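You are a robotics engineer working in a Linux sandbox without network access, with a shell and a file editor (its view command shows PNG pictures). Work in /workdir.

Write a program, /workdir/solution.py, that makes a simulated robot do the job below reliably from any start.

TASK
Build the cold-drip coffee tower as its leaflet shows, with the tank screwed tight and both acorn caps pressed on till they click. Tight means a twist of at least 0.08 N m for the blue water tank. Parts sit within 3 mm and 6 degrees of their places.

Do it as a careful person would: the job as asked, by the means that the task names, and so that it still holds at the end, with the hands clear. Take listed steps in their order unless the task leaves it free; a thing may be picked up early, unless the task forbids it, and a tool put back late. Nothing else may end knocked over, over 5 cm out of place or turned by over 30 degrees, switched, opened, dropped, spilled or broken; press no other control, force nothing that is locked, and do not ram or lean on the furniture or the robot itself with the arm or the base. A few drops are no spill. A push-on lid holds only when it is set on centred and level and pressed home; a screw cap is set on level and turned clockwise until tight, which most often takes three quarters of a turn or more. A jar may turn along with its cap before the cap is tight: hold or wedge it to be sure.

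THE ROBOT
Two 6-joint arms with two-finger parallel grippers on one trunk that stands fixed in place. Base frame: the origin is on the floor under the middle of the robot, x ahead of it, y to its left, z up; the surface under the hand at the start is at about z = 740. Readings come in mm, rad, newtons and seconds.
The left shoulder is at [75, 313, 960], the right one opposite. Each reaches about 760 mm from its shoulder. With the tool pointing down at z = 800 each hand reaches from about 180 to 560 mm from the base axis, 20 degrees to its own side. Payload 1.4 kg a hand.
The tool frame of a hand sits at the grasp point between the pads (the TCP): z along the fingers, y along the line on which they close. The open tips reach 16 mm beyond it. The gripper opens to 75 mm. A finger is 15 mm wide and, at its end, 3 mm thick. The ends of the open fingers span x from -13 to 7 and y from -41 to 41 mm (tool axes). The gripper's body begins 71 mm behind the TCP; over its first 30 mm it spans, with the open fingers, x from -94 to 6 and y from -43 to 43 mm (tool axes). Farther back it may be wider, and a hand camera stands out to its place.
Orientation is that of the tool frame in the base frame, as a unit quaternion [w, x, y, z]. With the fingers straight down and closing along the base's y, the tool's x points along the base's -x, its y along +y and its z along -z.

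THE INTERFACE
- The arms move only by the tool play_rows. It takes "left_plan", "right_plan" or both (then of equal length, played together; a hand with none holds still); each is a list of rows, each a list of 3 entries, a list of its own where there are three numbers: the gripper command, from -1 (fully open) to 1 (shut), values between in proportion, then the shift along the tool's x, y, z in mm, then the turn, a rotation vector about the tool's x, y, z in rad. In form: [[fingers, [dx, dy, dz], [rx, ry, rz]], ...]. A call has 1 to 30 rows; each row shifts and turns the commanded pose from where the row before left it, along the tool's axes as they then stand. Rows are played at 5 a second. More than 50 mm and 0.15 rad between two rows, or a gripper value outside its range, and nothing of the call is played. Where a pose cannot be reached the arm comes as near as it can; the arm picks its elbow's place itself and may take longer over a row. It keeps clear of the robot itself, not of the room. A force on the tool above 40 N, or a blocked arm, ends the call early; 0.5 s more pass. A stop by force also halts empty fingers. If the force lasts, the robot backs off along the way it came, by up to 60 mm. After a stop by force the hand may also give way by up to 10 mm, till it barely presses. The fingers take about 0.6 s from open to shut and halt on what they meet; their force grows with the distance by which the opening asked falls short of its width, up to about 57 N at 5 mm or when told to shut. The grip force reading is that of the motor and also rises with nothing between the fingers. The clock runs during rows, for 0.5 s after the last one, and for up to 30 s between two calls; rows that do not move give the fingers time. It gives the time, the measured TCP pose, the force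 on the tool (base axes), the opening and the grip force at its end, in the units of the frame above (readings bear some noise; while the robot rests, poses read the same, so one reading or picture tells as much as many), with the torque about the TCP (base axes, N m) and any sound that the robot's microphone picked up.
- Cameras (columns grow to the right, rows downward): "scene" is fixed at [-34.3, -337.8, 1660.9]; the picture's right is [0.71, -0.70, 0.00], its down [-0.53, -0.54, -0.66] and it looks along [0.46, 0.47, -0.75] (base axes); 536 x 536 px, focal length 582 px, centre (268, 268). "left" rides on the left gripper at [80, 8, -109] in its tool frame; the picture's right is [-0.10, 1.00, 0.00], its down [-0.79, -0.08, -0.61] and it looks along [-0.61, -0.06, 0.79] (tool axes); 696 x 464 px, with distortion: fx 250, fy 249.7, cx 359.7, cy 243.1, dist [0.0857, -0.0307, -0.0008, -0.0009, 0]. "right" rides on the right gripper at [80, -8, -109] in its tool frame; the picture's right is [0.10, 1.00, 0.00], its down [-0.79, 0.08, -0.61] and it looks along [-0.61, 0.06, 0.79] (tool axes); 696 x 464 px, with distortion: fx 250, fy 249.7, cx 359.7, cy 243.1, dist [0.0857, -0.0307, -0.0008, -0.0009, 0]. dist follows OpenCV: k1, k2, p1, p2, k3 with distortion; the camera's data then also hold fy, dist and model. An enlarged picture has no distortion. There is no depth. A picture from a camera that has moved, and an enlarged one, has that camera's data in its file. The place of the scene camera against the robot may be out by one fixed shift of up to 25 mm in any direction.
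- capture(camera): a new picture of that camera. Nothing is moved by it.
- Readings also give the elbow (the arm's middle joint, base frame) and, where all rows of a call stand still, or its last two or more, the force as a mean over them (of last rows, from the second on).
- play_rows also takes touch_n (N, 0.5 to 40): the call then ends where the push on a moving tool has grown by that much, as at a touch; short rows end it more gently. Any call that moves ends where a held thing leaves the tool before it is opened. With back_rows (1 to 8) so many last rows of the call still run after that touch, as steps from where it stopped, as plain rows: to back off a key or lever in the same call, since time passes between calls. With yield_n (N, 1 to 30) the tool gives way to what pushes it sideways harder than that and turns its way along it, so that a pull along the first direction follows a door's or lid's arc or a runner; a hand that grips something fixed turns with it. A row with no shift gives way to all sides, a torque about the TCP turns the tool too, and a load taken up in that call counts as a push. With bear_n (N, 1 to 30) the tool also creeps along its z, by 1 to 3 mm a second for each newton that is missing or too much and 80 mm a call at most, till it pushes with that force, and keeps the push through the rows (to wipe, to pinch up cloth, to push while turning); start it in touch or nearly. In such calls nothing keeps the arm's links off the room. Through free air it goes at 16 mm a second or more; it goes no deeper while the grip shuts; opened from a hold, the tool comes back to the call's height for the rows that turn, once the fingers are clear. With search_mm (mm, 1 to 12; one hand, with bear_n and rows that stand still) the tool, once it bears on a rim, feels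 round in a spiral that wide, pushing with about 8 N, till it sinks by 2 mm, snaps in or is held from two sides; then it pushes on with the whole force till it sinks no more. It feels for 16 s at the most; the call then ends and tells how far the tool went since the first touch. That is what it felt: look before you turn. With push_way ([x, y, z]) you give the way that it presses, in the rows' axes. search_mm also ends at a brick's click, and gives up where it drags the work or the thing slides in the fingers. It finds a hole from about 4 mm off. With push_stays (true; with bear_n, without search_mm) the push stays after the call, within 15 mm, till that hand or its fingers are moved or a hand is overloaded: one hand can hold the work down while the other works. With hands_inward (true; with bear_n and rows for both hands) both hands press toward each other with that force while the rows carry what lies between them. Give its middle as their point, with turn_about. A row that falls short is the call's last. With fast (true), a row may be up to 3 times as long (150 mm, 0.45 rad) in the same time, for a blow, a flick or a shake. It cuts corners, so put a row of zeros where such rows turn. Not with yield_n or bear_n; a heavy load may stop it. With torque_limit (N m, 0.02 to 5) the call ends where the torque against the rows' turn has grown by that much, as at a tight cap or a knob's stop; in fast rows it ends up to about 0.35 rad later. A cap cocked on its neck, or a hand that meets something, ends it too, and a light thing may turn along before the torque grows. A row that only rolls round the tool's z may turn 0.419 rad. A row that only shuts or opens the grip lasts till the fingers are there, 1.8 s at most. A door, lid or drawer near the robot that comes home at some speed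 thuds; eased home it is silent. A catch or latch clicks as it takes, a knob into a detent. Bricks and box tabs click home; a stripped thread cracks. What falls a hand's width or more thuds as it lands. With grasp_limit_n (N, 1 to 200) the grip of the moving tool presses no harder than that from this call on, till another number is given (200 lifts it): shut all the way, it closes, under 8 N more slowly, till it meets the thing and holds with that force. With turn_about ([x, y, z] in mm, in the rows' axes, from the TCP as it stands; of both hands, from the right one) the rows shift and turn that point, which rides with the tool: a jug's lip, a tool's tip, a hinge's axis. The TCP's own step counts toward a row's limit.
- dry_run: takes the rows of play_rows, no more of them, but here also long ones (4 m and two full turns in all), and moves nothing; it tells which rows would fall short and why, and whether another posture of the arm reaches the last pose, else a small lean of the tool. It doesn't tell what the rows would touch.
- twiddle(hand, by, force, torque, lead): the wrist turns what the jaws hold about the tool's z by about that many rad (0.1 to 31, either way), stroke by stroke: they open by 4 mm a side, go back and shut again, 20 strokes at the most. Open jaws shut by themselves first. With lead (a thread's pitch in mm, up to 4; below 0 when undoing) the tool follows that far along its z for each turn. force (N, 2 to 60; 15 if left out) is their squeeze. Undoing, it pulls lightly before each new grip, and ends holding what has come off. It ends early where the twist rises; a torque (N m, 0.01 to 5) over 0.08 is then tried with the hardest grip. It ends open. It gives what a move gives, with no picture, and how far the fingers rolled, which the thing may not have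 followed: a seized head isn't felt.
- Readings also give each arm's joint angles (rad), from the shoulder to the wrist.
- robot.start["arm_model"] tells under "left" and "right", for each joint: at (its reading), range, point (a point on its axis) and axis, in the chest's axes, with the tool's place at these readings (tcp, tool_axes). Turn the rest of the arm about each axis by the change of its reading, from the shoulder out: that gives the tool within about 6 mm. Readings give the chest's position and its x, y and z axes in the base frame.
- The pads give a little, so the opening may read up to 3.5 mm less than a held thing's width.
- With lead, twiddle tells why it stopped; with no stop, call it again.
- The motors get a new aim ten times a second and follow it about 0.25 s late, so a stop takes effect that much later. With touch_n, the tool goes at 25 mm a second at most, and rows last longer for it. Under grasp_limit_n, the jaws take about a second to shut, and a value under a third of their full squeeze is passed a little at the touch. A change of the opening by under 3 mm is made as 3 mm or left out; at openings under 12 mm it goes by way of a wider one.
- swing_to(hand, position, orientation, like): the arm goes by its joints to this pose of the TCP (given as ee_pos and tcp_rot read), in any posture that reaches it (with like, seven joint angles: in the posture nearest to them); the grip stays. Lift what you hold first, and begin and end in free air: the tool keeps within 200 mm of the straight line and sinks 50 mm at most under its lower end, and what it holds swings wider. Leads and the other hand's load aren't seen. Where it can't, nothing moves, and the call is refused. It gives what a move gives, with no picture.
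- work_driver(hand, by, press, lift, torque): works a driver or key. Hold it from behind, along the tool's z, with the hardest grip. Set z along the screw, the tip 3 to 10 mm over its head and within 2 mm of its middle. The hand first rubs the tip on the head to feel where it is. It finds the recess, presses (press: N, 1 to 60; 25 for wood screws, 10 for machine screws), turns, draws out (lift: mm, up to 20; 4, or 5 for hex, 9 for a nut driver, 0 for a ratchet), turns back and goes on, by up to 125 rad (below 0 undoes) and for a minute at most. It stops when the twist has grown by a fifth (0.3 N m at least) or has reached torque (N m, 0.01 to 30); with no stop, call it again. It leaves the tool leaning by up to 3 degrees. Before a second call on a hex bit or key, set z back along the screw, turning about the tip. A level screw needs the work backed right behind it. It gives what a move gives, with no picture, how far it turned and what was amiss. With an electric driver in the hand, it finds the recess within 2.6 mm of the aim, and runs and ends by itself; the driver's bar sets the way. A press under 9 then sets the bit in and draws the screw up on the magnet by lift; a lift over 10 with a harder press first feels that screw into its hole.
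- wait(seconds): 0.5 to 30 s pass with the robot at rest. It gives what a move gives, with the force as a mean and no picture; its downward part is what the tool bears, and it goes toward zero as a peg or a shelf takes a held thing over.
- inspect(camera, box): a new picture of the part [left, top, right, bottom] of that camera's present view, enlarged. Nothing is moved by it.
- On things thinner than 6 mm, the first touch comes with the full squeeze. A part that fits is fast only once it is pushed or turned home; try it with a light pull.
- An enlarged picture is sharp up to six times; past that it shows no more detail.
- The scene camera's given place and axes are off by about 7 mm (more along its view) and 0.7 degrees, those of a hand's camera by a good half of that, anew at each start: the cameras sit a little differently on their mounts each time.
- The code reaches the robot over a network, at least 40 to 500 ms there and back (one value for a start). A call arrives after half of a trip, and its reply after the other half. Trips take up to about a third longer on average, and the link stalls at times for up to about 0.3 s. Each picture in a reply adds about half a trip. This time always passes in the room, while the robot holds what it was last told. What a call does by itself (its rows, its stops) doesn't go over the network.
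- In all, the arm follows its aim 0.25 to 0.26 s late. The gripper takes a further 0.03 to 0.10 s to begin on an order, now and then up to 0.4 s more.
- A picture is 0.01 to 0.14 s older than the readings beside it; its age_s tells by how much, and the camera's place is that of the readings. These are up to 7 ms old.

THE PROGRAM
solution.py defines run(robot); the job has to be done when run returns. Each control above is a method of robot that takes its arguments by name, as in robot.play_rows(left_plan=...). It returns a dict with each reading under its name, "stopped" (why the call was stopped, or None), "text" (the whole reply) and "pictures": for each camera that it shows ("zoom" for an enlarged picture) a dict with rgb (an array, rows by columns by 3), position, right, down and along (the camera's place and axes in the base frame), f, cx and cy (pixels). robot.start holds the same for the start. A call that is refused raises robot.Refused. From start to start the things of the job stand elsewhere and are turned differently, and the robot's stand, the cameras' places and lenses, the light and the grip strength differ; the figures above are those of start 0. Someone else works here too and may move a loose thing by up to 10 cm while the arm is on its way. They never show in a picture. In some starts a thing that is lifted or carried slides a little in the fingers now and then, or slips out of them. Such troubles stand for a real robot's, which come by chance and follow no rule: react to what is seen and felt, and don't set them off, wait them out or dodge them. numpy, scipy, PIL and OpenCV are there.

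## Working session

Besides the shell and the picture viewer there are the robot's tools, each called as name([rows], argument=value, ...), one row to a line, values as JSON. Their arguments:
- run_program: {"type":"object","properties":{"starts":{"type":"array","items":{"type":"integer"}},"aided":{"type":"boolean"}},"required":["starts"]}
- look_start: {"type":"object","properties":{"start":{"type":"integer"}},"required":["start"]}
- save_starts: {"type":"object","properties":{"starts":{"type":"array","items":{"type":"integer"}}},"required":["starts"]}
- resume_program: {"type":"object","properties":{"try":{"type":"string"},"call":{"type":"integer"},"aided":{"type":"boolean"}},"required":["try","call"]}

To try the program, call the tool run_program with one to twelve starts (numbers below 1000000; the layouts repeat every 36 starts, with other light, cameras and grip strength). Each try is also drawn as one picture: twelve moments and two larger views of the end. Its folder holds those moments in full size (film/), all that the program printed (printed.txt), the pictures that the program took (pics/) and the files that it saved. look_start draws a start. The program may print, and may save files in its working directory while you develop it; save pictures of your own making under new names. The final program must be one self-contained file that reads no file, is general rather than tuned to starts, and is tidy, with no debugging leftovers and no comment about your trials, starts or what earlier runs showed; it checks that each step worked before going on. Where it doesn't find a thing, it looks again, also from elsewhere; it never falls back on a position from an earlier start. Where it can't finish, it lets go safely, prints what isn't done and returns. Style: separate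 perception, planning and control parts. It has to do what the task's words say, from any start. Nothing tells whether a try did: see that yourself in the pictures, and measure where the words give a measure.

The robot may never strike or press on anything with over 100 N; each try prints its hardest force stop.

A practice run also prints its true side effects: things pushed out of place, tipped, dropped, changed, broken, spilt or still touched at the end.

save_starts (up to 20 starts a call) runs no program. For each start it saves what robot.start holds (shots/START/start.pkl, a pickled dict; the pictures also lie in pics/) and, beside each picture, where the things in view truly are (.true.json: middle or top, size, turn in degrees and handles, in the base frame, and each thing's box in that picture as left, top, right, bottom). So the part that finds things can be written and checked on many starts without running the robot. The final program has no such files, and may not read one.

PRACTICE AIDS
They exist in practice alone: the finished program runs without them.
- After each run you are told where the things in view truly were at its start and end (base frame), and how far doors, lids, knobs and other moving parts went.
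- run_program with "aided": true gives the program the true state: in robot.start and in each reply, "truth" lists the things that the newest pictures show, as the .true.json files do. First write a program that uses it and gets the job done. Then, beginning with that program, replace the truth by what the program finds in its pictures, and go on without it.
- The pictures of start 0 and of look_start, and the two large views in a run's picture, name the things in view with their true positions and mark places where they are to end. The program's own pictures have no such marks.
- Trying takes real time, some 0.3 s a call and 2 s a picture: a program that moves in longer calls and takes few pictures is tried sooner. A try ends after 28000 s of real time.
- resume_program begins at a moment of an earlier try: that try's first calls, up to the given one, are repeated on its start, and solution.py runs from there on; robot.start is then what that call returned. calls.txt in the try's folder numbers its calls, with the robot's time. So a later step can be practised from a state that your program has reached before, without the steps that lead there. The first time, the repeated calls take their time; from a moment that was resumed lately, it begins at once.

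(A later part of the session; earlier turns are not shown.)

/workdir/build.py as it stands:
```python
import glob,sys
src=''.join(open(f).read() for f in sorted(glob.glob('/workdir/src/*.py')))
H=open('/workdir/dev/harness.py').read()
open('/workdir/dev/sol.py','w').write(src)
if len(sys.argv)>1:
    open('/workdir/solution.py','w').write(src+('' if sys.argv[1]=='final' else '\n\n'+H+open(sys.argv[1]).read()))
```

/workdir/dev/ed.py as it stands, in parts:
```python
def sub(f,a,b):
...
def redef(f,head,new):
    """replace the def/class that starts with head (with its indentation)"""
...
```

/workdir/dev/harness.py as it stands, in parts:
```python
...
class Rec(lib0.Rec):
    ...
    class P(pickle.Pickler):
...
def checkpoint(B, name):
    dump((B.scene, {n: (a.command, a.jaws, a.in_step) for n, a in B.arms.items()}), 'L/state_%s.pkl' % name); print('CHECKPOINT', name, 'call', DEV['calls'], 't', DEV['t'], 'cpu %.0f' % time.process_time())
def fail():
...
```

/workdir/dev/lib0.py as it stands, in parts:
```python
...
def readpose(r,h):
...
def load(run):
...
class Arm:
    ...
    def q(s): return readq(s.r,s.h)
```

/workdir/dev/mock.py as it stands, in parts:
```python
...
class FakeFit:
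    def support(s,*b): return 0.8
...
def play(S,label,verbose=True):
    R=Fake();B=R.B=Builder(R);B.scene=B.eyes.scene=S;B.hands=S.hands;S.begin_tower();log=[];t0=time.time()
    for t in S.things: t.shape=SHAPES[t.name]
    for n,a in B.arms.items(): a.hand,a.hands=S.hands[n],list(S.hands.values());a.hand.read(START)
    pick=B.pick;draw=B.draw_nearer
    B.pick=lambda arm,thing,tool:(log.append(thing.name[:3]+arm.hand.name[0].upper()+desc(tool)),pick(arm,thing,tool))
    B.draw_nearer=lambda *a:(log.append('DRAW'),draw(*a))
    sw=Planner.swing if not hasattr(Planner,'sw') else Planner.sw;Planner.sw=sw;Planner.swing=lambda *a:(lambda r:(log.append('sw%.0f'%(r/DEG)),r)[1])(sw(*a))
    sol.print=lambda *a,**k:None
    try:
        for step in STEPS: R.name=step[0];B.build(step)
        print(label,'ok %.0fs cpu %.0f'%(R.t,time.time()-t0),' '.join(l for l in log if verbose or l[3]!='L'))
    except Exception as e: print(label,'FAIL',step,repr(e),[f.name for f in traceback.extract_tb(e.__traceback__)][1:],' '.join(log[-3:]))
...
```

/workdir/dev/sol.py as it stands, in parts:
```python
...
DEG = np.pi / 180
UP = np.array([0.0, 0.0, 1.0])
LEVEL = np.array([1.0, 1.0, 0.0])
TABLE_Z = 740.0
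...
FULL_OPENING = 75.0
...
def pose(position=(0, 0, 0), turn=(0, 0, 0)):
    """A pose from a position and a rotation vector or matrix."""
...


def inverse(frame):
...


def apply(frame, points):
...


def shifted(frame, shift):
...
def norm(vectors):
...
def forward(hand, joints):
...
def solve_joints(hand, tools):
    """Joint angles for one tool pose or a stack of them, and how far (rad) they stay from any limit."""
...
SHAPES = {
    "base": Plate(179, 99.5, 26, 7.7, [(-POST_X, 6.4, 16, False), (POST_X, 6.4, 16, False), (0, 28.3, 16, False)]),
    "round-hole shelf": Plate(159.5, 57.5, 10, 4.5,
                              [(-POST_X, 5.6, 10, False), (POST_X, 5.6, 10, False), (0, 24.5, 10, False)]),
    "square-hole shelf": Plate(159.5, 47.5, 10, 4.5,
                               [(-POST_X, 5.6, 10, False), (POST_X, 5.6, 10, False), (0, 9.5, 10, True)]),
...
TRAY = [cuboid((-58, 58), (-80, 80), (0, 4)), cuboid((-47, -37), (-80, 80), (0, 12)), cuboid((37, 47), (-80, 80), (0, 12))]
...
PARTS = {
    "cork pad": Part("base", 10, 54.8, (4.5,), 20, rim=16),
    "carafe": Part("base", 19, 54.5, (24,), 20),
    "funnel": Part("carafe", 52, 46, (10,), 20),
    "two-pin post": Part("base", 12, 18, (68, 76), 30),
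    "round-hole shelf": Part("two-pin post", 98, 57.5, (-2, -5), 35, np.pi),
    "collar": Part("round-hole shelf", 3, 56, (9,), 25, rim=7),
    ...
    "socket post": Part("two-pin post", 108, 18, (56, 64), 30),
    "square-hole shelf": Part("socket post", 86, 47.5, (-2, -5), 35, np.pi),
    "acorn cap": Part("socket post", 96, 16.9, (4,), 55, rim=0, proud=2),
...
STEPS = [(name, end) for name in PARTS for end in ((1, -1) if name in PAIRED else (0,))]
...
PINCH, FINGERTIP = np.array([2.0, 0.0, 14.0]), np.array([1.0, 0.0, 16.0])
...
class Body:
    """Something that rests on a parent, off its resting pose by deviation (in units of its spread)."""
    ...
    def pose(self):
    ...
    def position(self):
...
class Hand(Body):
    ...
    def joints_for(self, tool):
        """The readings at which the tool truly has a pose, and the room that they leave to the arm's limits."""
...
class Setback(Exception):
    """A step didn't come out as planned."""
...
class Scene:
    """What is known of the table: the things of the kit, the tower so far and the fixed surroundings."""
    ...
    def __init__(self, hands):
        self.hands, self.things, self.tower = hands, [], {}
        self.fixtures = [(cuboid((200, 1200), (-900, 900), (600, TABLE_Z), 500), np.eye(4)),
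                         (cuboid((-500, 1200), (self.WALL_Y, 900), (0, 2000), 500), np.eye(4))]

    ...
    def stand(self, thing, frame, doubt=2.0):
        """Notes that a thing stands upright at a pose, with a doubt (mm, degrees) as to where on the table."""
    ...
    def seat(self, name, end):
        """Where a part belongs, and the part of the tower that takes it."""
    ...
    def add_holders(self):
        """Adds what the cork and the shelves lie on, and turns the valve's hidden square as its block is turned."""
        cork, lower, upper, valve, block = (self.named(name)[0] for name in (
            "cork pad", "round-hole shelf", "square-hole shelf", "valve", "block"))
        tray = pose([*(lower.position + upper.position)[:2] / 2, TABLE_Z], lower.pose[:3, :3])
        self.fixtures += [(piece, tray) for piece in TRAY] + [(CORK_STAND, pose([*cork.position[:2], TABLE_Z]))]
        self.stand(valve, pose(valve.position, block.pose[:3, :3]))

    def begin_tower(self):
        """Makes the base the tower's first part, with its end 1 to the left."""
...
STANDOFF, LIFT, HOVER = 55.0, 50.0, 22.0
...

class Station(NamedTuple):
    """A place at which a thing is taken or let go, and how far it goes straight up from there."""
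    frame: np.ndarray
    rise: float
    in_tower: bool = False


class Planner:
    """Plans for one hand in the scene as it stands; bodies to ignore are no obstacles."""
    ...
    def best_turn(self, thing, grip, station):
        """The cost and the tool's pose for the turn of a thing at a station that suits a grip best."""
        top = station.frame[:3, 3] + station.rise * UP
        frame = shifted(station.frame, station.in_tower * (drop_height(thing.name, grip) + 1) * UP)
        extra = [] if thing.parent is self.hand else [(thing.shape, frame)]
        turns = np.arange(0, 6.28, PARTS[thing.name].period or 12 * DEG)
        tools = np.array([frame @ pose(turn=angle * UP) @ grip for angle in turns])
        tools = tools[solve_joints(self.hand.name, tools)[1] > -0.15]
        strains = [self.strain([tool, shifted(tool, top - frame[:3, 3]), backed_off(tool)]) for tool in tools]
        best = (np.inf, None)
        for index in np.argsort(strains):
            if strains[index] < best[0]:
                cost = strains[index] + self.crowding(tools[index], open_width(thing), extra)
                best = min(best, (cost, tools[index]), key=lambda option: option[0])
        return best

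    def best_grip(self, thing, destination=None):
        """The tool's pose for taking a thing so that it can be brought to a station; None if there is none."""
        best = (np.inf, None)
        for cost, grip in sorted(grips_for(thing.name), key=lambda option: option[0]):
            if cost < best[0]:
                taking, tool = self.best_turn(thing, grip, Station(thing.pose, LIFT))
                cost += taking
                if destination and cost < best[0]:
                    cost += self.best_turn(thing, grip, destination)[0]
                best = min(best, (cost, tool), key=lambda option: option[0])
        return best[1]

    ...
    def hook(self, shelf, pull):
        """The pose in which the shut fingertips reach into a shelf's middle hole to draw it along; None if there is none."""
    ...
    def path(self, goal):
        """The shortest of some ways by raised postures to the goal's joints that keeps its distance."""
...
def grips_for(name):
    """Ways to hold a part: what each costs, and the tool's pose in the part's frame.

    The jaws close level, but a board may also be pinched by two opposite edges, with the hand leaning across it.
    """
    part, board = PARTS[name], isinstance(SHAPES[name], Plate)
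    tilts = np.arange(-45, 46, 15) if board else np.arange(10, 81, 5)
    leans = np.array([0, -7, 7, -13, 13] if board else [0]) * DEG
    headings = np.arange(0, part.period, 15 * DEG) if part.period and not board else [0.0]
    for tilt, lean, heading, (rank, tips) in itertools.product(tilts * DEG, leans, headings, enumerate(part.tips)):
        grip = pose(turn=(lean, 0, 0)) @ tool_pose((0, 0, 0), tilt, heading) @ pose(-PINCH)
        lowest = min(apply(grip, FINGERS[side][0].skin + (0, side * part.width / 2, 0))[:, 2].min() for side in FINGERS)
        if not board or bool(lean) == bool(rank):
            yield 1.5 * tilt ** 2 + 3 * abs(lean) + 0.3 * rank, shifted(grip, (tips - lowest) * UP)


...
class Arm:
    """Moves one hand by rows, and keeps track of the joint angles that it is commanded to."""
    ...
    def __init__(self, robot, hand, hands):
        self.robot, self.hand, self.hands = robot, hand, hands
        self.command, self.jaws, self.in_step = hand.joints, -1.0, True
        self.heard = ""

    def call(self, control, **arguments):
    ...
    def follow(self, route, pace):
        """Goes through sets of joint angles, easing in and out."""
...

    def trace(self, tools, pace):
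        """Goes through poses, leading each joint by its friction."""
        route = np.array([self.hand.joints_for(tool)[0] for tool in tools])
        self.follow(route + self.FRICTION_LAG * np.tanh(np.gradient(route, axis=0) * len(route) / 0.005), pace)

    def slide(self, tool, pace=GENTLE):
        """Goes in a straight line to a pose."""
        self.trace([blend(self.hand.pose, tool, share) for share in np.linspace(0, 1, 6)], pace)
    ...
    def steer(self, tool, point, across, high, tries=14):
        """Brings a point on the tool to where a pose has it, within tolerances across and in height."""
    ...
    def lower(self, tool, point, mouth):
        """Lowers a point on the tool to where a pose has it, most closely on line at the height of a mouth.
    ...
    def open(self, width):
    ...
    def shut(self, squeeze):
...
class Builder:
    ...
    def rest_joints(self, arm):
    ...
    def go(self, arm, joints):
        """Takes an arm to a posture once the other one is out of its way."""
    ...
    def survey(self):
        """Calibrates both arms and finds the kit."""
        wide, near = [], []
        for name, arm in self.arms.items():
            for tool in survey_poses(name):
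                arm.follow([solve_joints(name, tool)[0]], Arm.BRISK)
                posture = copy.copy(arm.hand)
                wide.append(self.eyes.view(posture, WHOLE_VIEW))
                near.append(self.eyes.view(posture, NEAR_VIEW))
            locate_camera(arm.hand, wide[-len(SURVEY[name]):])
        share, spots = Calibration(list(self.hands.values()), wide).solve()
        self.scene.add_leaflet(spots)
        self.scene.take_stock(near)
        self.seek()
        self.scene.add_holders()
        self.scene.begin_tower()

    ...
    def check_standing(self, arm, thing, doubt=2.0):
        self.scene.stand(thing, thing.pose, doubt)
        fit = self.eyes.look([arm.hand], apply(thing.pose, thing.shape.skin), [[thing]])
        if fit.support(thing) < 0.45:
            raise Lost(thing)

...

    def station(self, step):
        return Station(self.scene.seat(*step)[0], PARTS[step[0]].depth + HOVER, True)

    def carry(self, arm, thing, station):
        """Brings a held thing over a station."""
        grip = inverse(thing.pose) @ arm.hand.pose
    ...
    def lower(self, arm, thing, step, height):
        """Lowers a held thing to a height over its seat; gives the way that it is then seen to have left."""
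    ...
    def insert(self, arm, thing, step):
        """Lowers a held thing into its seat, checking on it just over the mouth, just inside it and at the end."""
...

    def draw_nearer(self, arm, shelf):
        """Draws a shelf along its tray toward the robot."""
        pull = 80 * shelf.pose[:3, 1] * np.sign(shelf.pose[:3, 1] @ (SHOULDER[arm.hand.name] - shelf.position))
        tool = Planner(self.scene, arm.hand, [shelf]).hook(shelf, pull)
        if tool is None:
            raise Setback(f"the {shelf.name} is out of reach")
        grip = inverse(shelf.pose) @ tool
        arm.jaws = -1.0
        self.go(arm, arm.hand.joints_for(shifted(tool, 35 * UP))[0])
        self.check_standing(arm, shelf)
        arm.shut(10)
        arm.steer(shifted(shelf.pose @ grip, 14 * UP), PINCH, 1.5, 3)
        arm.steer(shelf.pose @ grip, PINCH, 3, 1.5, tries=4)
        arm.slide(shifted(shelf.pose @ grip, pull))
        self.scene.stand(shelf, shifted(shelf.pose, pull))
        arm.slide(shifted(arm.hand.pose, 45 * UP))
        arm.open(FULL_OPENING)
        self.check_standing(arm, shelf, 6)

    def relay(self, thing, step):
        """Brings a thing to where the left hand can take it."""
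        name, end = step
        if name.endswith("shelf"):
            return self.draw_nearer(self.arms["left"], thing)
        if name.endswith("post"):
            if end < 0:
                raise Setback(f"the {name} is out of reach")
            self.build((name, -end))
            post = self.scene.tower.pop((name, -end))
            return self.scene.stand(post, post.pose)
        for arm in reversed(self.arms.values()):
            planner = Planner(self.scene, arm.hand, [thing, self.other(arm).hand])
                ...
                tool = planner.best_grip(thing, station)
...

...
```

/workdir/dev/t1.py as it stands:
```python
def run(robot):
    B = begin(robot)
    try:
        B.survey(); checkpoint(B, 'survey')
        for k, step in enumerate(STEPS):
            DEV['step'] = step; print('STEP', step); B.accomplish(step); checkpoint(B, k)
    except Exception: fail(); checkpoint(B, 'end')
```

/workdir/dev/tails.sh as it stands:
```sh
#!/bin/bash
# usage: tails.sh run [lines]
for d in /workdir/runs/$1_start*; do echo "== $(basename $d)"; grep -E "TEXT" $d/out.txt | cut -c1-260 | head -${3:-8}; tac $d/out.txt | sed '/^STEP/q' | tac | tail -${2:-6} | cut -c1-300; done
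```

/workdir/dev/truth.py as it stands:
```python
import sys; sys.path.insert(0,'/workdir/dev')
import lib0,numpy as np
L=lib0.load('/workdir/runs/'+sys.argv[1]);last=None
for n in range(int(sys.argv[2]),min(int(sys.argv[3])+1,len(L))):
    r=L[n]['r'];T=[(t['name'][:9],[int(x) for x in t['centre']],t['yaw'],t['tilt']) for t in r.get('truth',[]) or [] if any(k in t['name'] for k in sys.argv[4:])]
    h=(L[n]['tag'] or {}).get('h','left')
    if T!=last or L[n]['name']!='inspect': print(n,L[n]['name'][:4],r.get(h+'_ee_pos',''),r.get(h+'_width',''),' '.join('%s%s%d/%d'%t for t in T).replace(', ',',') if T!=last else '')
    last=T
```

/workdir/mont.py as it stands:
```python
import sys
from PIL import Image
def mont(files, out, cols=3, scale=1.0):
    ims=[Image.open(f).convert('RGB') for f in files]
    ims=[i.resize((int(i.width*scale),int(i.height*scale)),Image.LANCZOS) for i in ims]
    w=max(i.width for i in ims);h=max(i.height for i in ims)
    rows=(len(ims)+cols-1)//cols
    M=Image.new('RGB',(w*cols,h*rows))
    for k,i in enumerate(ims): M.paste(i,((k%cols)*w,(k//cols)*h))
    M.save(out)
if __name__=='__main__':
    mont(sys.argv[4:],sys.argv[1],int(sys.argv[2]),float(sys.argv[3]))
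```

```bash
cd /workdir; cat runs/015_start4/out.txt | cut -c1-600; cat runs/015_start4/calls.txt; dev/tails.sh 015 14 | tail -18; cat > dev/brief.py <<'EOF'
import sys,re
on=False
for l in open(f'/workdir/runs/{sys.argv[1]}/out.txt'):
    if l.startswith('STEP'): on=len(sys.argv)<3 or any(k in l for k in sys.argv[2:])
    if on and not l.startswith('CHECK'):
        l=re.sub(r'cpu\S+ |(?<=tower )(0 )+| rot \[.*?\]| hand moved.*| t\d+| hand [\d. ]+$','',l);l=re.sub(r'-?0\. ',' 0 ',l);print(re.sub(r' +',' ',l).replace('[ ','[').replace(' ]',']').rstrip())
EOF
python3 dev/brief.py 015_start10 "round" "collar"
```

```text
FAIL Setback('the left arm stopped: out of reach') [('run', 1954), ('survey', 1557), ('follow', 1412), ('play', 1402)]
CHECKPOINT end call 10 t 11.3 cpu 1
1 2.6 s play_rows
2 2.8 s inspect
3 3.0 s inspect
4 5.1 s play_rows
5 5.2 s inspect
6 5.4 s inspect
7 7.5 s play_rows
8 7.7 s inspect
9 7.8 s inspect
10 11.3 s play_rows
== 015_start10
   steer 1 True [-0.8  0.8 -0.2] rot [ 0.   0.3 -0.2]
   steer 1 True [-0.5 -0.3  1.5] rot [ 0.  -0.1 -0.1]
  look 102 c616 t667 cpu0.1 square- sup 0.92 moved [2.7 2.  0.1 0.  0.  0.8] hand 0.2
  look 103 c618 t669 cpu0.1 square- sup 0.92 moved [-0.2 -0.9  0.1  0.   0.  -0.1] hand 0.5
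   shut left 0.0 tilt 25 head 25 hand moved [ 2.1  0.1  1.8 -0.2  0.4 -0.2]
   steer 2 True [-1.1 -0.2 -1.2] rot [-0.1  0.5 -0.2]
   steer 1 True [-2.4  0.8 -0. ] rot [-0.   0.5 -0.1]
  look 104 c626 t684 cpu0.1 square- sup 0.48 moved [ 3.9 -3.6  0.1  0.   0.   3.3] hand 1.0
  look 105 c628 t688 cpu0.0 square- sup 0.59 moved [ 0.2 -0.3  0.2  0.   0.   0.3] hand 1.1
   steer 11 True [ 0.4 -0.7  0.2] rot [-0.4 -0.   0. ]
   shut left 47.2 tilt 20 head -43 hand moved [-0.8 -1.5 -0.7  0.3 -0.2  0.1]
  look 106 c642 t701 cpu0.1 square- sup 0.50 moved [ 1.   0.6  0.8  7.2 -6.  -0.4] hand 0.0
FAIL Setback("the square-hole shelf can't be put down as it is held") [('run', 1956), ('accomplish', 1853), ('build', 1827), ('carry', 1673)]
CHECKPOINT end call 642 t 701.3 cpu 74
== 015_start4
FAIL Setback('the left arm stopped: out of reach') [('run', 1954), ('survey', 1557), ('follow', 1412), ('play', 1402)]
CHECKPOINT end call 10 t 11.3 cpu 1
STEP ('round-hole shelf', 0)
 look 38 c244 round-h sup 0.79 moved [0.4 0 0.1 0 0 0.3]
 steer 13 True [0.7 -0.6 0.2]
 shut left 57.7 tilt 13 head 2
 look 39 c260 round-h sup 0.74 moved [0.4 -2.4 0.3 -0.2 -0.1 -0.3]
 look 40 c264 round-h sup 0.81 moved [-0.1 0.9 0 0.1 0.1 0.1] tower 77 71 89 83 78 off seat [-3.9 1.9 52.3] tilt 0.3
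 lower 1 True -4.2,2.2,2.3 -2.9,1.3,-0.1
 look 41 c268 round-h sup 0.79 moved [0.1 1.1 -0.5 0 -0.1 0.1] tower 85 74 88 83 73 off seat [-2.6 2.6 30.4] tilt 0.5
 lower 3 True -2.6,2.6,3.4 -1.4,1.9,2.9 -0.4,0.2,2.9 -0.4,0.4,-0.2
 look 42 c273 round-h sup 0.83 moved [-0.1 0.1 0.4 0 0 0] tower 81 75 86 83 73 off seat [-0.3 0.5 27.3] tilt 0.3
 lower 4 True -0.3,0.5,8.3 0.6,-0.1,7.4 -0.4,0.3,2.0 -0.5,-0.3,0.8 0.5,-0.9,-1.0
 look 43 c279 round-h sup 0.80 moved [0.1 0.1 0 -0.1 0 -0.1] tower 81 77 85 82 76 off seat [0.2 -0.6 17.9] tilt 0.8
 lower 12 False 0.2,-0.6,18.4 1.3,-0.6,17.2 -0.2,-0.1,12.6 0.7,-0.1,12.5 -0.3,-0.3,10.8 -0.2,0.1,7.2 -0.4,0.5,4.7 0.1,0.3,2.3 0.5,0.1,0.9 1.8,-0.3,0.8 2.4,-1.0,0.6 2.5,-0.9,0.5 2.3,-0.0,1.0
 look 44 c293 round-h sup 0.81 moved [0.5 -0.7 -0.2 -0.2 0 -0.1] tower 79 76 79 84 62 off seat [0.4 -0.3 0.5] tilt 0.8
 shut left 58.1 tilt 12 head 3
 look 45 c298 round-h sup 0.90 moved [0.6 -0.8 0 0 0 -0.1] tower 83 75 83 85 77 off seat [0.6 -0.3 -0.1] tilt 0.0
STEP ('collar', 0)
 look 46 c301 collar sup 0.92 moved [1.5 0.6 -0.1 0 0 0]
 steer 8 True [-0.4 0.2 -0.9]
 shut left 55.0 tilt 20 head 12
 look 47 c312 collar sup 0.89 moved [0.2 0.7 -0.3 0 0 0.1]
 look 48 c316 collar sup 0.89 moved [0 1. -0.2 0.1 0.2 0.2] tower 52 69 87 68 71 91 off seat [-3. 2.3 30.2] tilt 0.3
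 lower 0 True -3.7,1.9,0.5
 look 49 c319 collar sup 0.86 moved [-0.1 0.5 0.2 0.1 0 0.1] tower 54 66 83 75 77 89 off seat [-3.7 2.3 14.6] tilt 0.9
 lower 5 True -3.7,2.3,4.6 -3.2,1.8,3.6 -3.3,0.5,3.0 -0.2,-0.1,2.5 -0.0,-0.1,2.6 -0.3,-0.5,-2.3
 look 50 c326 collar sup 0.87 moved [-0.1 -0.4 0.1 0 0 -0.1] tower 74 67 85 71 80 84 off seat [-0.6 -0.6 7.8] tilt 0.6
 lower 3 True -0.6,-0.6,5.8 -0.9,0.3,3.8 0.4,-0.5,4.1 0.3,-0.7,0.1
 look 51 c331 collar sup 0.87 moved [0.2 -0.2 0.2 -0.1 0 -0.1] tower 79 65 82 71 81 72 off seat [1. -1.8 1.7] tilt 0.7
 lower 3 True 1.0,-1.8,2.1 0.8,-1.0,0.7 1.8,-1.5,0.7 1.4,-1.4,0.3
 look 52 c336 collar sup 0.89 moved [0.3 -0.1 0.1 0 -0.1 0.1] tower 77 63 82 72 83 86 off seat [0.3 -0.7 0.6] tilt 0.8
 shut left 55.4 tilt 19 head -4
 look 53 c341 collar sup 0.93 moved [0.8 -1. -0.1 0.2 0.1 -0.1] tower 75 72 89 73 82 91 off seat [0.4 -0.7 0.1] tilt 0.2
```

```bash
cd /workdir && python3 - <<'EOF'
import sys; sys.path.insert(0,'/workdir/dev')
import lib0,numpy as np
L=lib0.load('/workdir/runs/015_start4')
print([l for l in L[-1]['r']['text'].split('\n') if 'reach' in l or 'ee_pos' in l or 'joint a' in l]);print(L[0]['r']['left_ee_pos'],L[0]['r']['left_joint angles'],L[0]['r']['chest position'],L[0]['r']['chest axes'])
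EOF
python3 dev/brief.py 015_start10 "square" | head -8; python3 dev/truth.py 015_start10 606 642 square; cd runs/015_start10/L; python3 /workdir/mont.py /workdir/tmp/m.png 3 0.7 101.jpg 102.jpg 103.jpg 104.jpg 105.jpg 106.jpg
```

```text
['left_ee_pos: [368.6, 74.7, 956.1]', 'left_joint angles: [0.628, 0.511, 0.0, 1.26, 1.269, 1.581, 0.054]', 'left hand out of reach, approached as far as the arm can: row 14 (row 14: the arm would meet the other arm; short by 4.0 mm and 0.035 rad)', 'right_ee_pos: [268.1, -55.8, 963.5]', 'right_joint angles: [0.773, 0.302, 0.0, 1.541, 1.297, 1.578, 0.77]']
[320.3, 232.1, 963.7] [0.223, 0.15, 0.0, 1.728, 1.262, 1.578, 0.223] [-0.2, 0.1, 959.9] [[1.0, -0.0004, 0.0], [0.0004, 1.0, 0.0], [0.0, 0.0, 1.0]]
STEP ('square-hole shelf', 0)
 look 101 c609 square- sup 0.93 moved [0.7 0.9 0 0 0 0.1]
 shut left 0.0 tilt 40 head 21
 steer 1 True [-0.8 0.8 -0.2]
 steer 1 True [-0.5 -0.3 1.5]
 look 102 c616 square- sup 0.92 moved [2.7 2. 0.1 0 0 0.8]
 look 103 c618 square- sup 0.92 moved [-0.2 -0.9 0.1 0 0 -0.1]
 shut left 0.0 tilt 25 head 25
606 insp   square-ho[622,523,757]-88/0
607 play [288.0, -426.0, 1017.4] 32.4 
608 play [619.4, 515.9, 803.2] 74.9 
610 play [617.8, 515.6, 799.0] 0.0 
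611 play [618.0, 519.2, 773.8] 0.0 
612 play [618.3, 518.2, 761.3] 0.0 
613 play [541.1, 516.6, 761.3] 0.0 square-ho[545,522,757]-87/0
614 play [539.8, 514.8, 803.9] 0.0 
615 play [539.5, 515.8, 804.5] 74.9 
617 play [543.7, 518.5, 805.0] 74.9 
619 play [542.6, 518.1, 802.6] 0.0 
620 play [543.0, 516.8, 778.6] 0.0 
621 play [543.3, 515.5, 777.9] 0.0 
622 play [541.9, 516.5, 765.1] 0.0 
623 play [465.2, 512.1, 764.6] 0.0 square-ho[474,515,752]-83/17
624 play [464.8, 512.7, 809.6] 0.0 square-ho[473,514,751]-84/16
625 play [464.5, 513.0, 812.0] 74.9 
627 play [456.1, 522.9, 823.9] 60.5 
629 play [466.8, 511.0, 766.5] 60.5 
630 play [468.0, 509.5, 766.7] 60.5 
631 play [468.0, 509.4, 766.7] 60.5 
632 play [467.9, 509.3, 766.7] 60.5 
633 play [468.3, 508.1, 766.9] 60.5 
634 play [468.3, 508.1, 766.8] 60.5 
635 play [467.2, 507.5, 767.2] 60.5 
636 play [468.7, 507.3, 767.9] 60.5 
637 play [468.2, 507.7, 767.9] 60.5 
638 play [468.9, 507.3, 767.8] 60.5 
639 play [469.0, 508.4, 768.1] 60.5 
640 play [470.2, 509.5, 768.8] 47.2 square-ho[472,515,752]-84/15
641 play [468.1, 508.6, 815.4] 47.2 square-ho[470,514,798]-84/15
```

View /workdir/tmp/m.png

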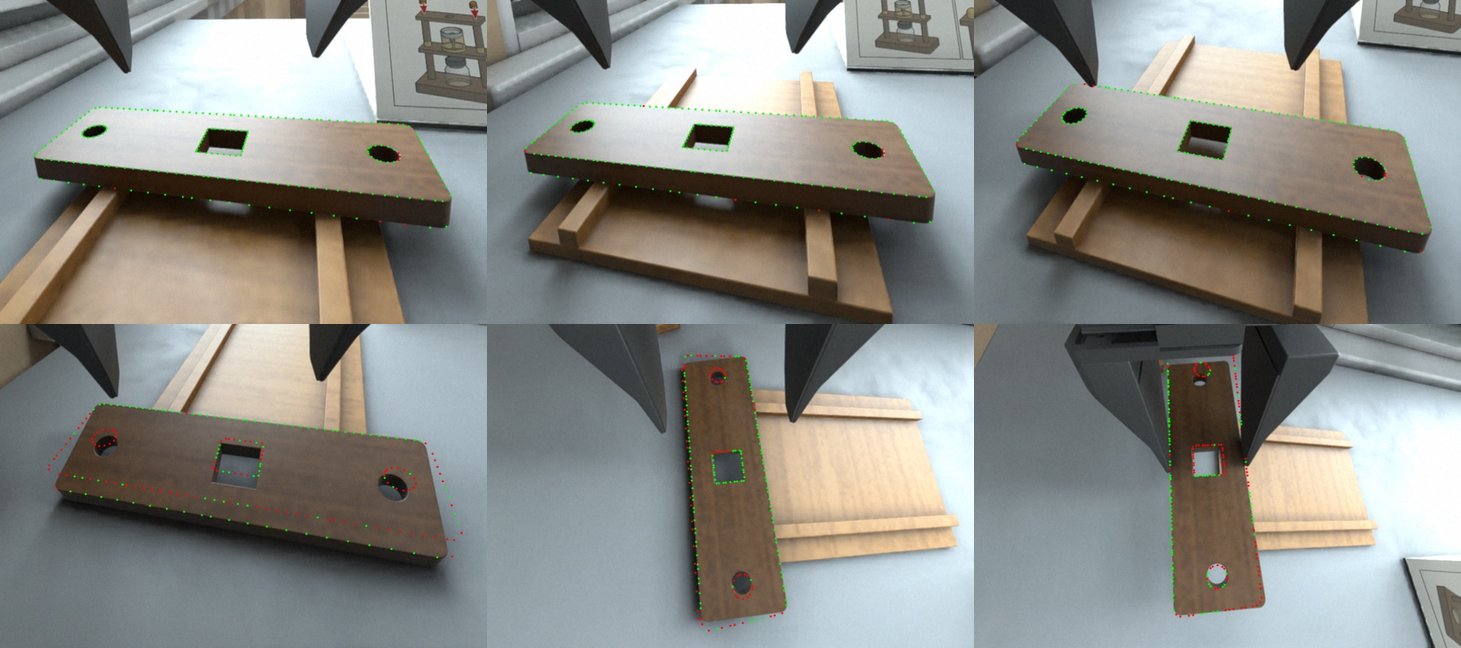

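```bash
cd /workdir && python3 - <<'EOF'
import json,glob,numpy as np
R={}
for s in range(20):
    T={}
    for f in glob.glob(f'shots/{s}/pics/*.true.json'):
        d=json.load(open(f));d=d['things'] if isinstance(d,dict) and 'things' in d else d
        for t in d: T[(t['name'],*t['centre'])]=t
    for t in T.values(): R.setdefault(t['name'],[]).append((s,*t['centre'][:2],t['yaw']))
for k,v in R.items():
    v=np.array(v);print('%-18s'%k,len(v),v[:,1:].min(0),v[:,1:].max(0))
for k in ('tower base','round-hole shelf','square-hole shelf'): print(k,' '.join('%d:%d,%d,%d'%tuple(r) for r in R[k]))
EOF
```

```text
tower base         20 [ 489.  170. -127.] [563. 242. -61.]
cork pad           20 [ 335.  579. -126.] [507. 633. -62.]
small carafe       20 [ 325.  476. -115.] [422. 517. -53.]
carafe funnel      20 [ 331.  356. -113.] [490. 458. -58.]
two-pin post       40 [ 569.  -74. -118.] [751. 154. -62.]
round-hole shelf   20 [ 478.  417. -114.] [602. 527. -58.]
brass collar       20 [ 330.  288. -118.] [428. 336. -57.]
amber brew cup     20 [ 336.  169. -118.] [443. 246. -60.]
stemmed filter     20 [ 317.  119. -115.] [439. 205. -55.]
drip dish          20 [ 330.   35. -119.] [438.  70. -58.]
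socket post        40 [ 565. -193. -118.] [723.  34. -62.]
square-hole shelf  20 [ 571.  427. -114.] [691. 523. -58.]
drip valve         19 [ 459.  -19. -111.] [546.  76. -76.]
tank lid           20 [ 335. -222. -130.] [528. -87. -53.]
acorn cap          1 [ 506. -101.  -85.] [ 506. -101.  -85.]
tower base 0:523,222,-66 1:503,230,-105 2:538,176,-119 3:563,222,-119 4:548,220,-74 5:552,235,-78 6:548,207,-61 7:497,172,-111 8:494,203,-108 9:489,217,-82 10:532,225,-88 11:489,236,-80 12:554,170,-77 13:515,208,-127 14:546,242,-119 15:518,222,-86 16:550,194,-92 17:552,209,-73 18:563,202,-118 19:558,238,-72
round-hole shelf 0:485,425,-89 1:478,450,-89 2:500,432,-84 3:508,527,-114 4:547,471,-85 5:525,450,-86 6:508,450,-94 7:543,473,-104 8:489,508,-100 9:508,489,-102 10:529,519,-88 11:532,468,-100 12:500,428,-78 13:500,482,-93 14:543,511,-112 15:503,417,-58 16:480,490,-97 17:602,418,-73 18:493,477,-77 19:517,471,-90
square-hole shelf 0:578,427,-89 1:571,452,-89 2:593,442,-84 3:593,489,-114 4:639,479,-85 5:618,456,-86 6:601,444,-94 7:633,451,-104 8:580,492,-100 9:599,470,-102 10:622,523,-88 11:624,451,-100 12:591,447,-78 13:593,476,-93 14:629,476,-112 15:581,467,-58 16:573,478,-97 17:691,445,-73 18:584,498,-77 19:610,471,-90
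```

```bash
cd /workdir && cat > dev/shelfmap.py <<'EOF'
import sys; sys.path.insert(0,'/workdir/dev')
from data import *
rng=np.random.default_rng(int(sys.argv[1]))
B=[tuple(map(int,x.split(':')[1].split(','))) for x in '0:523,222,-66 1:503,230,-105 2:538,176,-119 3:563,222,-119 4:548,220,-74 5:552,235,-78 6:548,207,-61 7:497,172,-111 8:494,203,-108 9:489,217,-82 10:532,225,-88 11:489,236,-80 12:554,170,-77 13:515,208,-127 14:546,242,-119 15:518,222,-86 16:550,194,-92 17:552,209,-73 18:563,202,-118 19:558,238,-72'.split()]
R=[tuple(map(int,x.split(':')[1].split(','))) for x in '0:485,425,-89 1:478,450,-89 2:500,432,-84 3:508,527,-114 4:547,471,-85 5:525,450,-86 6:508,450,-94 7:543,473,-104 8:489,508,-100 9:508,489,-102 10:529,519,-88 11:532,468,-100 12:500,428,-78 13:500,482,-93 14:543,511,-112 15:503,417,-58 16:480,490,-97 17:602,418,-73 18:493,477,-77 19:517,471,-90'.split()]
H=[pickle.load(open(f'tmp/scene{s}.pkl','rb')).hands for s in range(2,14)]
out=[]
for i,r in enumerate(R):
  res=''
  for rep in range(4):
    b=B[i] if rep==0 else B[rng.integers(20)]
    S=Scene(H[rng.integers(12)]);h=S.hands['left'];S.stand(Body('base',SHAPES['base']),pose((*b[:2],740),b[2]*DEG*UP));S.begin_tower()
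    f=pose((*r[:2],752),r[2]*DEG*UP);tray=f@pose((0,46.5,-12));S.fixtures+=[(p,tray) for p in TRAY]
    sh={n:Body(n,SHAPES[n]) for n in ('round-hole shelf','square-hole shelf')}
    for k,t in enumerate(sh.values()): S.stand(t,f@pose((0,93*k,0)))
    for step in STEPS[:13]:
        t=sh.get(step[0]) or Body(step[0],SHAPES[step[0]])
        if step[0] in sh:
            st=Station(S.seat(*step)[0],PARTS[step[0]].depth+HOVER,True);P=lambda:Planner(S,h,[t,S.hands['right']])
            if P().best_grip(t,st) is not None: res+='.'
            else:
                any0=P().best_grip(t) is not None
                goal=tray@pose((0,-62,12));hook=P().hook(t,goal[:3,3]-t.position) is not None;S.stand(t,goal)
                res+=('d' if hook else 'h' if any0 else 'H') if P().best_grip(t,st) is not None else 'r' if P().best_grip(t) is not None else 'X'
        S.stand(t,S.seat(*step)[0]);S.tower[step]=t
    res+=' '
  out.append('%d: %s'%(i,res))
print('| '.join(out))
EOF
python3 dev/shelfmap.py 0 & python3 dev/shelfmap.py 1; wait
```

```text
0: .. .. .. .. | 1: .. .. .d .. | 2: .. .. .. .. | 3: .. .. .. .. | 4: .d .d .d .d | 5: .d .. .. .. | 6: .. .. .. .. | 7: .. .d .d .r | 8: .. .. .. .. | 9: .. .. .d .d | 10: .d .. .d .d | 11: .d .. .. .d | 12: .. .. .. .. | 13: .. .. .. .. | 14: .d .d .d .d | 15: .. .. .. .. | 16: .d .. .d .d | 17: .d .d .d .r | 18: .. .. .. .. | 19: .. .d .. .d 
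0: .. .. .. .. | 1: .. .. .. .d | 2: .. .. .. .. | 3: .. .. .. .. | 4: .d .d .d .d | 5: .d .. .. .d | 6: .. .. .. .d | 7: .. .. .d .. | 8: .. .. .d .d | 9: .. .. .d .. | 10: .d .. .d .d | 11: .. .. .. .d | 12: .. .. .. .. | 13: .. .. .d .. | 14: .d .d .. .d | 15: .. .. .. .. | 16: .. .d .d .d | 17: .d .d .r .d | 18: .. .. .r .. | 19: .. .. .d .d 
```

```bash
cd /workdir && cat > dev/trim.py <<'EOF'
import sys; sys.path.insert(0,'/workdir/dev')
from data import *
np.set_printoptions(precision=1,suppress=True,linewidth=200)
for run in sys.argv[1:]:
    L=[e for e in lib0.load('runs/'+run) if e['name']=='play_rows' and 'left_plan' in e['kw']];X=[]
    for a,b in zip(L,L[1:]):
        rows=a['kw']['left_plan']
        if len(rows)<4: continue
        c=b['tag']['before'];T=forward('left',c);P=T
        for g,d,w in rows[::-1][:4]: P=P@inverse(pose(d,w))
        X.append((c-solve_joints('left',P)[0],c-solve_joints('left',lib0.readpose(a['r'],'left'))[0]))
    D,E=(np.array(x)*1000 for x in zip(*X));s=run+' n%d'%len(D)
    for j in range(6):
        p,m=E[D[:,j]>25,j],E[D[:,j]<-25,j];s+=' | J%d %.0f±%.0f %.0f±%.0f'%(j+1,p.mean(),p.std(),m.mean(),m.std())
    print(s)
EOF
python3 dev/trim.py 015_start10 012_start8 012_start9 012_start5 012_start2 011_start1 2>/dev/null
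```

```text
015_start10 n92 | J1 5±4 1±4 | J2 15±5 -9±5 | J3 -2±9 -13±9 | J4 5±5 -6±7 | J5 5±3 -7±3 | J6 7±3 -1±5
012_start8 n163 | J1 5±2 -0±3 | J2 20±7 -7±8 | J3 3±10 -20±12 | J4 34±76 -4±12 | J5 4±2 -4±3 | J6 4±2 -4±4
012_start9 n82 | J1 7±1 -1±2 | J2 16±7 -11±6 | J3 4±11 -16±7 | J4 8±6 -9±11 | J5 7±2 -7±2 | J6 7±3 -2±2
012_start5 n58 | J1 3±2 -1±3 | J2 16±8 -8±7 | J3 1±11 -10±12 | J4 5±9 -8±8 | J5 7±2 -7±4 | J6 6±3 -3±3
012_start2 n138 | J1 5±3 -1±3 | J2 13±6 -14±8 | J3 3±10 -14±9 | J4 42±78 0±16 | J5 9±3 -4±2 | J6 5±3 -3±4
011_start1 n53 | J1 3±2 -2±4 | J2 16±7 -9±7 | J3 3±5 -14±12 | J4 8±8 -7±8 | J5 6±3 -5±1 | J6 5±5 -5±3
```

```bash
cd /workdir && cat > dev/trim2.py <<'EOF'
import sys; sys.path.insert(0,'/workdir/dev')
from data import *
np.set_printoptions(precision=0,suppress=True,linewidth=200)
for run in sys.argv[1:]:
    L=[e for e in lib0.load('runs/'+run) if e['name']=='play_rows' and 'left_plan' in e['kw']];X=[]
    for a,b in zip(L,L[1:]):
        if 'slide' not in a['tag']['where'] or not ({'insert','steer'}&set(a['tag']['where'])): continue
        c=b['tag']['before'];d=c-a['tag']['before'];q=solve_joints('left',lib0.readpose(a['r'],'left'))[0]
        want=c-Arm.FRICTION_LAG*np.tanh(d*1.2/0.005)
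        print('ins' if 'insert' in a['tag']['where'] else 'pick',*(q[:3]*100).astype(int),'d',*(d*1000).astype(int),'e',*((want-q)*1000).astype(int),'mm',*(forward('left',q)[:3,3]-forward('left',want)[:3,3]).round().astype(int))
EOF
python3 dev/trim2.py 015_start10 | sort | head -32
```

```text
ins 0 40 210 d 3 51 -37 27 3 -2 e 1 -2 -12 1 1 4 mm -4 1 -5
ins 1 51 131 d 4 30 6 -15 4 6 e 4 3 -11 -3 1 6 mm -3 2 -2
ins 11 69 172 d 7 41 5 -34 6 13 e 0 2 -3 1 -3 2 mm 0 1 0
ins 14 76 80 d -14 -61 128 -79 -2 -12 e 2 5 -15 8 2 -2 mm -1 1 -2
ins 15 88 103 d 3 17 38 -44 0 0 e 5 4 -5 3 6 8 mm 0 2 0
ins 15 91 115 d 2 21 28 -37 2 1 e 2 0 -16 8 1 6 mm -3 2 -4
ins 16 63 117 d 6 10 48 -48 0 4 e -1 2 -5 -1 -4 2 mm -2 0 -1
ins 16 64 117 d 0 9 51 -49 -2 -3 e -1 6 -19 5 0 3 mm -3 0 -2
ins 16 75 114 d 3 6 55 -53 0 7 e 1 -1 -12 -1 -1 3 mm -3 2 -4
ins 33 51 202 d -11 57 -60 54 -23 -4 e 4 -3 -1 -9 3 9 mm -2 3 -3
ins 6 65 130 d 2 13 44 -48 0 3 e 3 4 -15 -1 0 6 mm -4 2 -2
pick -19 84 150 d -6 160 -39 -127 -4 0 e 4 -2 5 -6 -1 1 mm 0 2 0
pick -36 110 104 d -8 51 11 -57 4 8 e 3 -1 1 -8 1 5 mm -2 1 -2
pick -36 112 106 d 3 25 12 -33 -2 0 e -1 6 -8 3 4 5 mm 0 -1 1
pick -41 102 110 d 5 38 41 -69 0 3 e 2 -4 7 -9 0 7 mm -1 1 0
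pick -41 104 112 d -4 23 14 -36 0 -2 e 5 0 3 -11 0 10 mm -3 2 0
pick -45 69 170 d 7 158 -19 -143 3 5 e 0 3 -3 3 3 6 mm 0 0 1
pick -53 111 97 d 14 138 -39 -108 0 21 e 2 4 -2 -2 -5 10 mm -2 2 1
pick -66 77 169 d -49 190 -107 -99 -25 -45 e 0 -2 5 -4 -3 -1 mm 0 1 0
pick -67 105 118 d 42 101 52 -156 -3 48 e 4 -2 0 0 -4 9 mm -2 2 -1
pick -7 48 216 d -17 217 -38 -180 -4 -12 e 4 8 -6 -5 0 5 mm -3 2 1
pick 15 39 216 d 2 215 -35 -179 0 4 e -1 3 -1 -9 -8 -2 mm -2 1 0
pick 27 61 126 d 3 134 -8 -128 6 8 e 2 8 -15 5 1 4 mm -2 2 0
pick 43 32 226 d 3 213 -4 -211 -1 7 e 2 0 -4 -4 -1 -1 mm -2 2 -1
pick 50 100 113 d 11 249 -299 61 11 8 e 0 4 -5 2 1 0 mm -1 0 1
pick 50 123 74 d 48 291 -421 129 36 34 e 0 15 -22 6 -2 0 mm -2 1 2
pick 67 49 218 d 2 232 -66 -167 0 2 e 2 11 -9 -8 2 5 mm -2 3 1
```

```bash
cd /workdir && cat > tmp/p5.py <<'EOF'
import sys; sys.path.insert(0,'dev')
from ed import *
redef('60','    def trace','''
    def trace(self, tools, pace):
        """Goes through poses, leading each joint by its friction and by what it has lately fallen short."""
        route = np.array([self.hand.joints_for(tool)[0] for tool in tools])
        self.follow(route + self.trim + self.FRICTION_LAG * np.tanh(np.gradient(route, axis=0) * len(route) / 0.005), pace)
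        self.trim = self.trim + 0.15 * np.clip(route[-1] - self.hand.joints, -0.012, 0.012)
''')
sub('60','''        self.heard = ""
''','''        self.trim, self.heard = np.zeros(6), ""
''')
sub('70','''        wide, near = [], []
''','''        wide, near = [], []
        self.arms["right"].follow([self.rest_joints(self.arms["right"])], Arm.BRISK)
''')
sub('44','''        tray = pose([*(lower.position + upper.position)[:2] / 2, TABLE_Z], lower.pose[:3, :3])
        self.fixtures += [(piece, tray) for piece in TRAY]''','''        self.tray = pose([*(lower.position + upper.position)[:2] / 2, TABLE_Z], lower.pose[:3, :3])
        self.fixtures += [(piece, self.tray) for piece in TRAY]''')
sub('44','''self.hands, self.things, self.tower = hands, [], {}''','''self.hands, self.things, self.tower, self.tray = hands, [], {}, None''')
redef('50','class Station','''
class Station(NamedTuple):
    """A place at which a thing is taken or let go."""
    frame: np.ndarray
    rise: float  # how far the thing goes straight up from there
    period: float = 0.0  # the thing may be turned there by multiples of this; 0 if any turn will do
    in_tower: bool = False
''')
sub('50','PARTS[thing.name].period or 12 * DEG)','station.period or 12 * DEG)')
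sub('50','Station(thing.pose, LIFT))','Station(thing.pose, LIFT, PARTS[thing.name].period))')
redef('70','    def station','''
    def station(self, step):
        part = PARTS[step[0]]
        return Station(self.scene.seat(*step)[0], part.depth + HOVER, part.period, True)
''')
sub('30','''47.5, (-2, -5), 35''','''47.5, (-2, -5, 2), 35''')
sub('30','''57.5, (-2, -5), 35''','''57.5, (-2, -5, 2), 35''')
sub('50','if not board or bool(lean) == bool(rank):','if bool(lean) == (tips < -3):')
redef('70','    def draw_nearer','''
    def draw(self, arm, shelf, pull):
        """Draws a shelf along its tray by its middle hole."""
        tool = Planner(self.scene, arm.hand, [shelf]).hook(shelf, pull)
        if tool is None:
            raise Setback(f"the {shelf.name} is out of reach")
        grip = inverse(shelf.pose) @ tool
        arm.jaws = -1.0
        self.go(arm, arm.hand.joints_for(shifted(tool, 35 * UP))[0])
        self.check_standing(arm, shelf)
        arm.shut(10)
        arm.steer(shifted(shelf.pose @ grip, 14 * UP), PINCH, 1.5, 3)
        arm.steer(shelf.pose @ grip, PINCH, 3, 1.5, tries=4)
        arm.slide(shifted(shelf.pose @ grip, pull))
        self.scene.stand(shelf, shifted(shelf.pose, pull))
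        arm.slide(shifted(arm.hand.pose, 45 * UP))
        arm.open(FULL_OPENING)
        self.check_standing(arm, shelf, 6)
''')
sub('70','''        if name.endswith("shelf"):
            return self.draw_nearer(self.arms["left"], thing)
''','''        if name == "square-hole shelf" and thing.position[2] > TABLE_Z + 6:
            near_end = min(apply(self.scene.tray, [(0, 63, 12), (0, -63, 12)]), key=lambda end: end[0])
            if norm(near_end - thing.position) > 30:
                return self.draw(self.arms["left"], thing, (near_end - thing.position) * LEVEL)
''')
sub('70','''        if fit.support(thing) < 0.45:
            raise Lost''','''        if fit.support(thing) < 0.5:
            raise Lost''')
sub('dev/shelfmap.py','HOVER,True)','HOVER,np.pi,True)')
EOF
python3 tmp/p5.py; python3 build.py dev/t1.py; cat > dev/mockall.sh <<'EOF'
cd /workdir; (python3 dev/mock.py 2 3 4 5 6 7 & python3 dev/mock.py 8 9 10 11 12 13; wait) | awk '{s="";for(i=6;i<=NF;i++) if($i ~ /DRAW|R[0-9]/ || $2=="FAIL") s=s" "$i; printf "%s %s %s %s %s;  ", $1,$2,$3,$4,s}'
EOF
sed -i 's/B.draw_nearer/B.draw/g' dev/mock.py; bash dev/mockall.sh
```

```text
2 ok 845s cpu  socR50/+15;  3 ok 848s cpu  socR60/+10;  4 FAIL ('square-hole shelf',  AttributeError("'Scene' object has no attribute 'tray'") ['build', 'fetch', 'relay'] socR65/+23 socL30/-14 socR65/+11;  5 FAIL ('square-hole shelf',  AttributeError("'Scene' object has no attribute 'tray'") ['build', 'fetch', 'relay'] disL25/-36 socL70/-37 socR60/+11;  6 ok 850s cpu ;  7 ok 839s cpu ;  8 ok 816s cpu ;  9 ok 868s cpu ;  10 FAIL ('square-hole shelf',  AttributeError("'Scene' object has no attribute 'tray'") ['build', 'fetch', 'relay'] socR60/+15 socL30/-16 socR60/+15;  11 ok 829s cpu ;  12 ok 843s cpu  socR65/+23 socR55/+11;  13 ok 853s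 cpu  socR55/+11;  
```

```bash
cd /workdir && sed -i 's/S.begin_tower();log/S.begin_tower();S.tray=S.fixtures[2][1];log/' dev/mock.py; python3 dev/mock.py 4 10 | cut -c1-300
```

```text
4 ok 904s cpu 15 corL30/+84 carL15/+36 funL15/+24 twoL70/-25 twoL70/-37 rouL15/+95 colL20/+12 cupL20/+0 filL25/-12 disL25/-36 socR65/+23 socL30/-14 socR65/+11 DRAW squL20/-45 acoL25/-36 acoL35/-48 valL30/-27 tanL35/-36 sw40 sw-55 lidL40/-48
10 ok 892s cpu 15 corL35/+72 carL15/+24 funL15/+12 twoL50/-33 twoL55/-57 rouL13/+2 colL20/+12 cupL25/-12 filL25/-24 disL25/-36 socR60/+15 socL30/-16 socR60/+15 DRAW squL20/-48 acoL30/-48 acoL35/-12 valL35/-22 tanL35/-36 sw40 sw-50 lidL40/-48
```

```bash
cd /workdir && python3 - <<'EOF'
import sys; sys.path.insert(0,'/workdir/dev')
from ed import *
sub('dev/harness.py',"'cpu %.0f' % time.process_time())","'cpu %.0f' % time.process_time(), 'rss', __import__('resource').getrusage(0).ru_maxrss // 1024, time.strftime('%H:%M'))")
EOF
python3 build.py dev/t1.py
```

```text
(no output)
```

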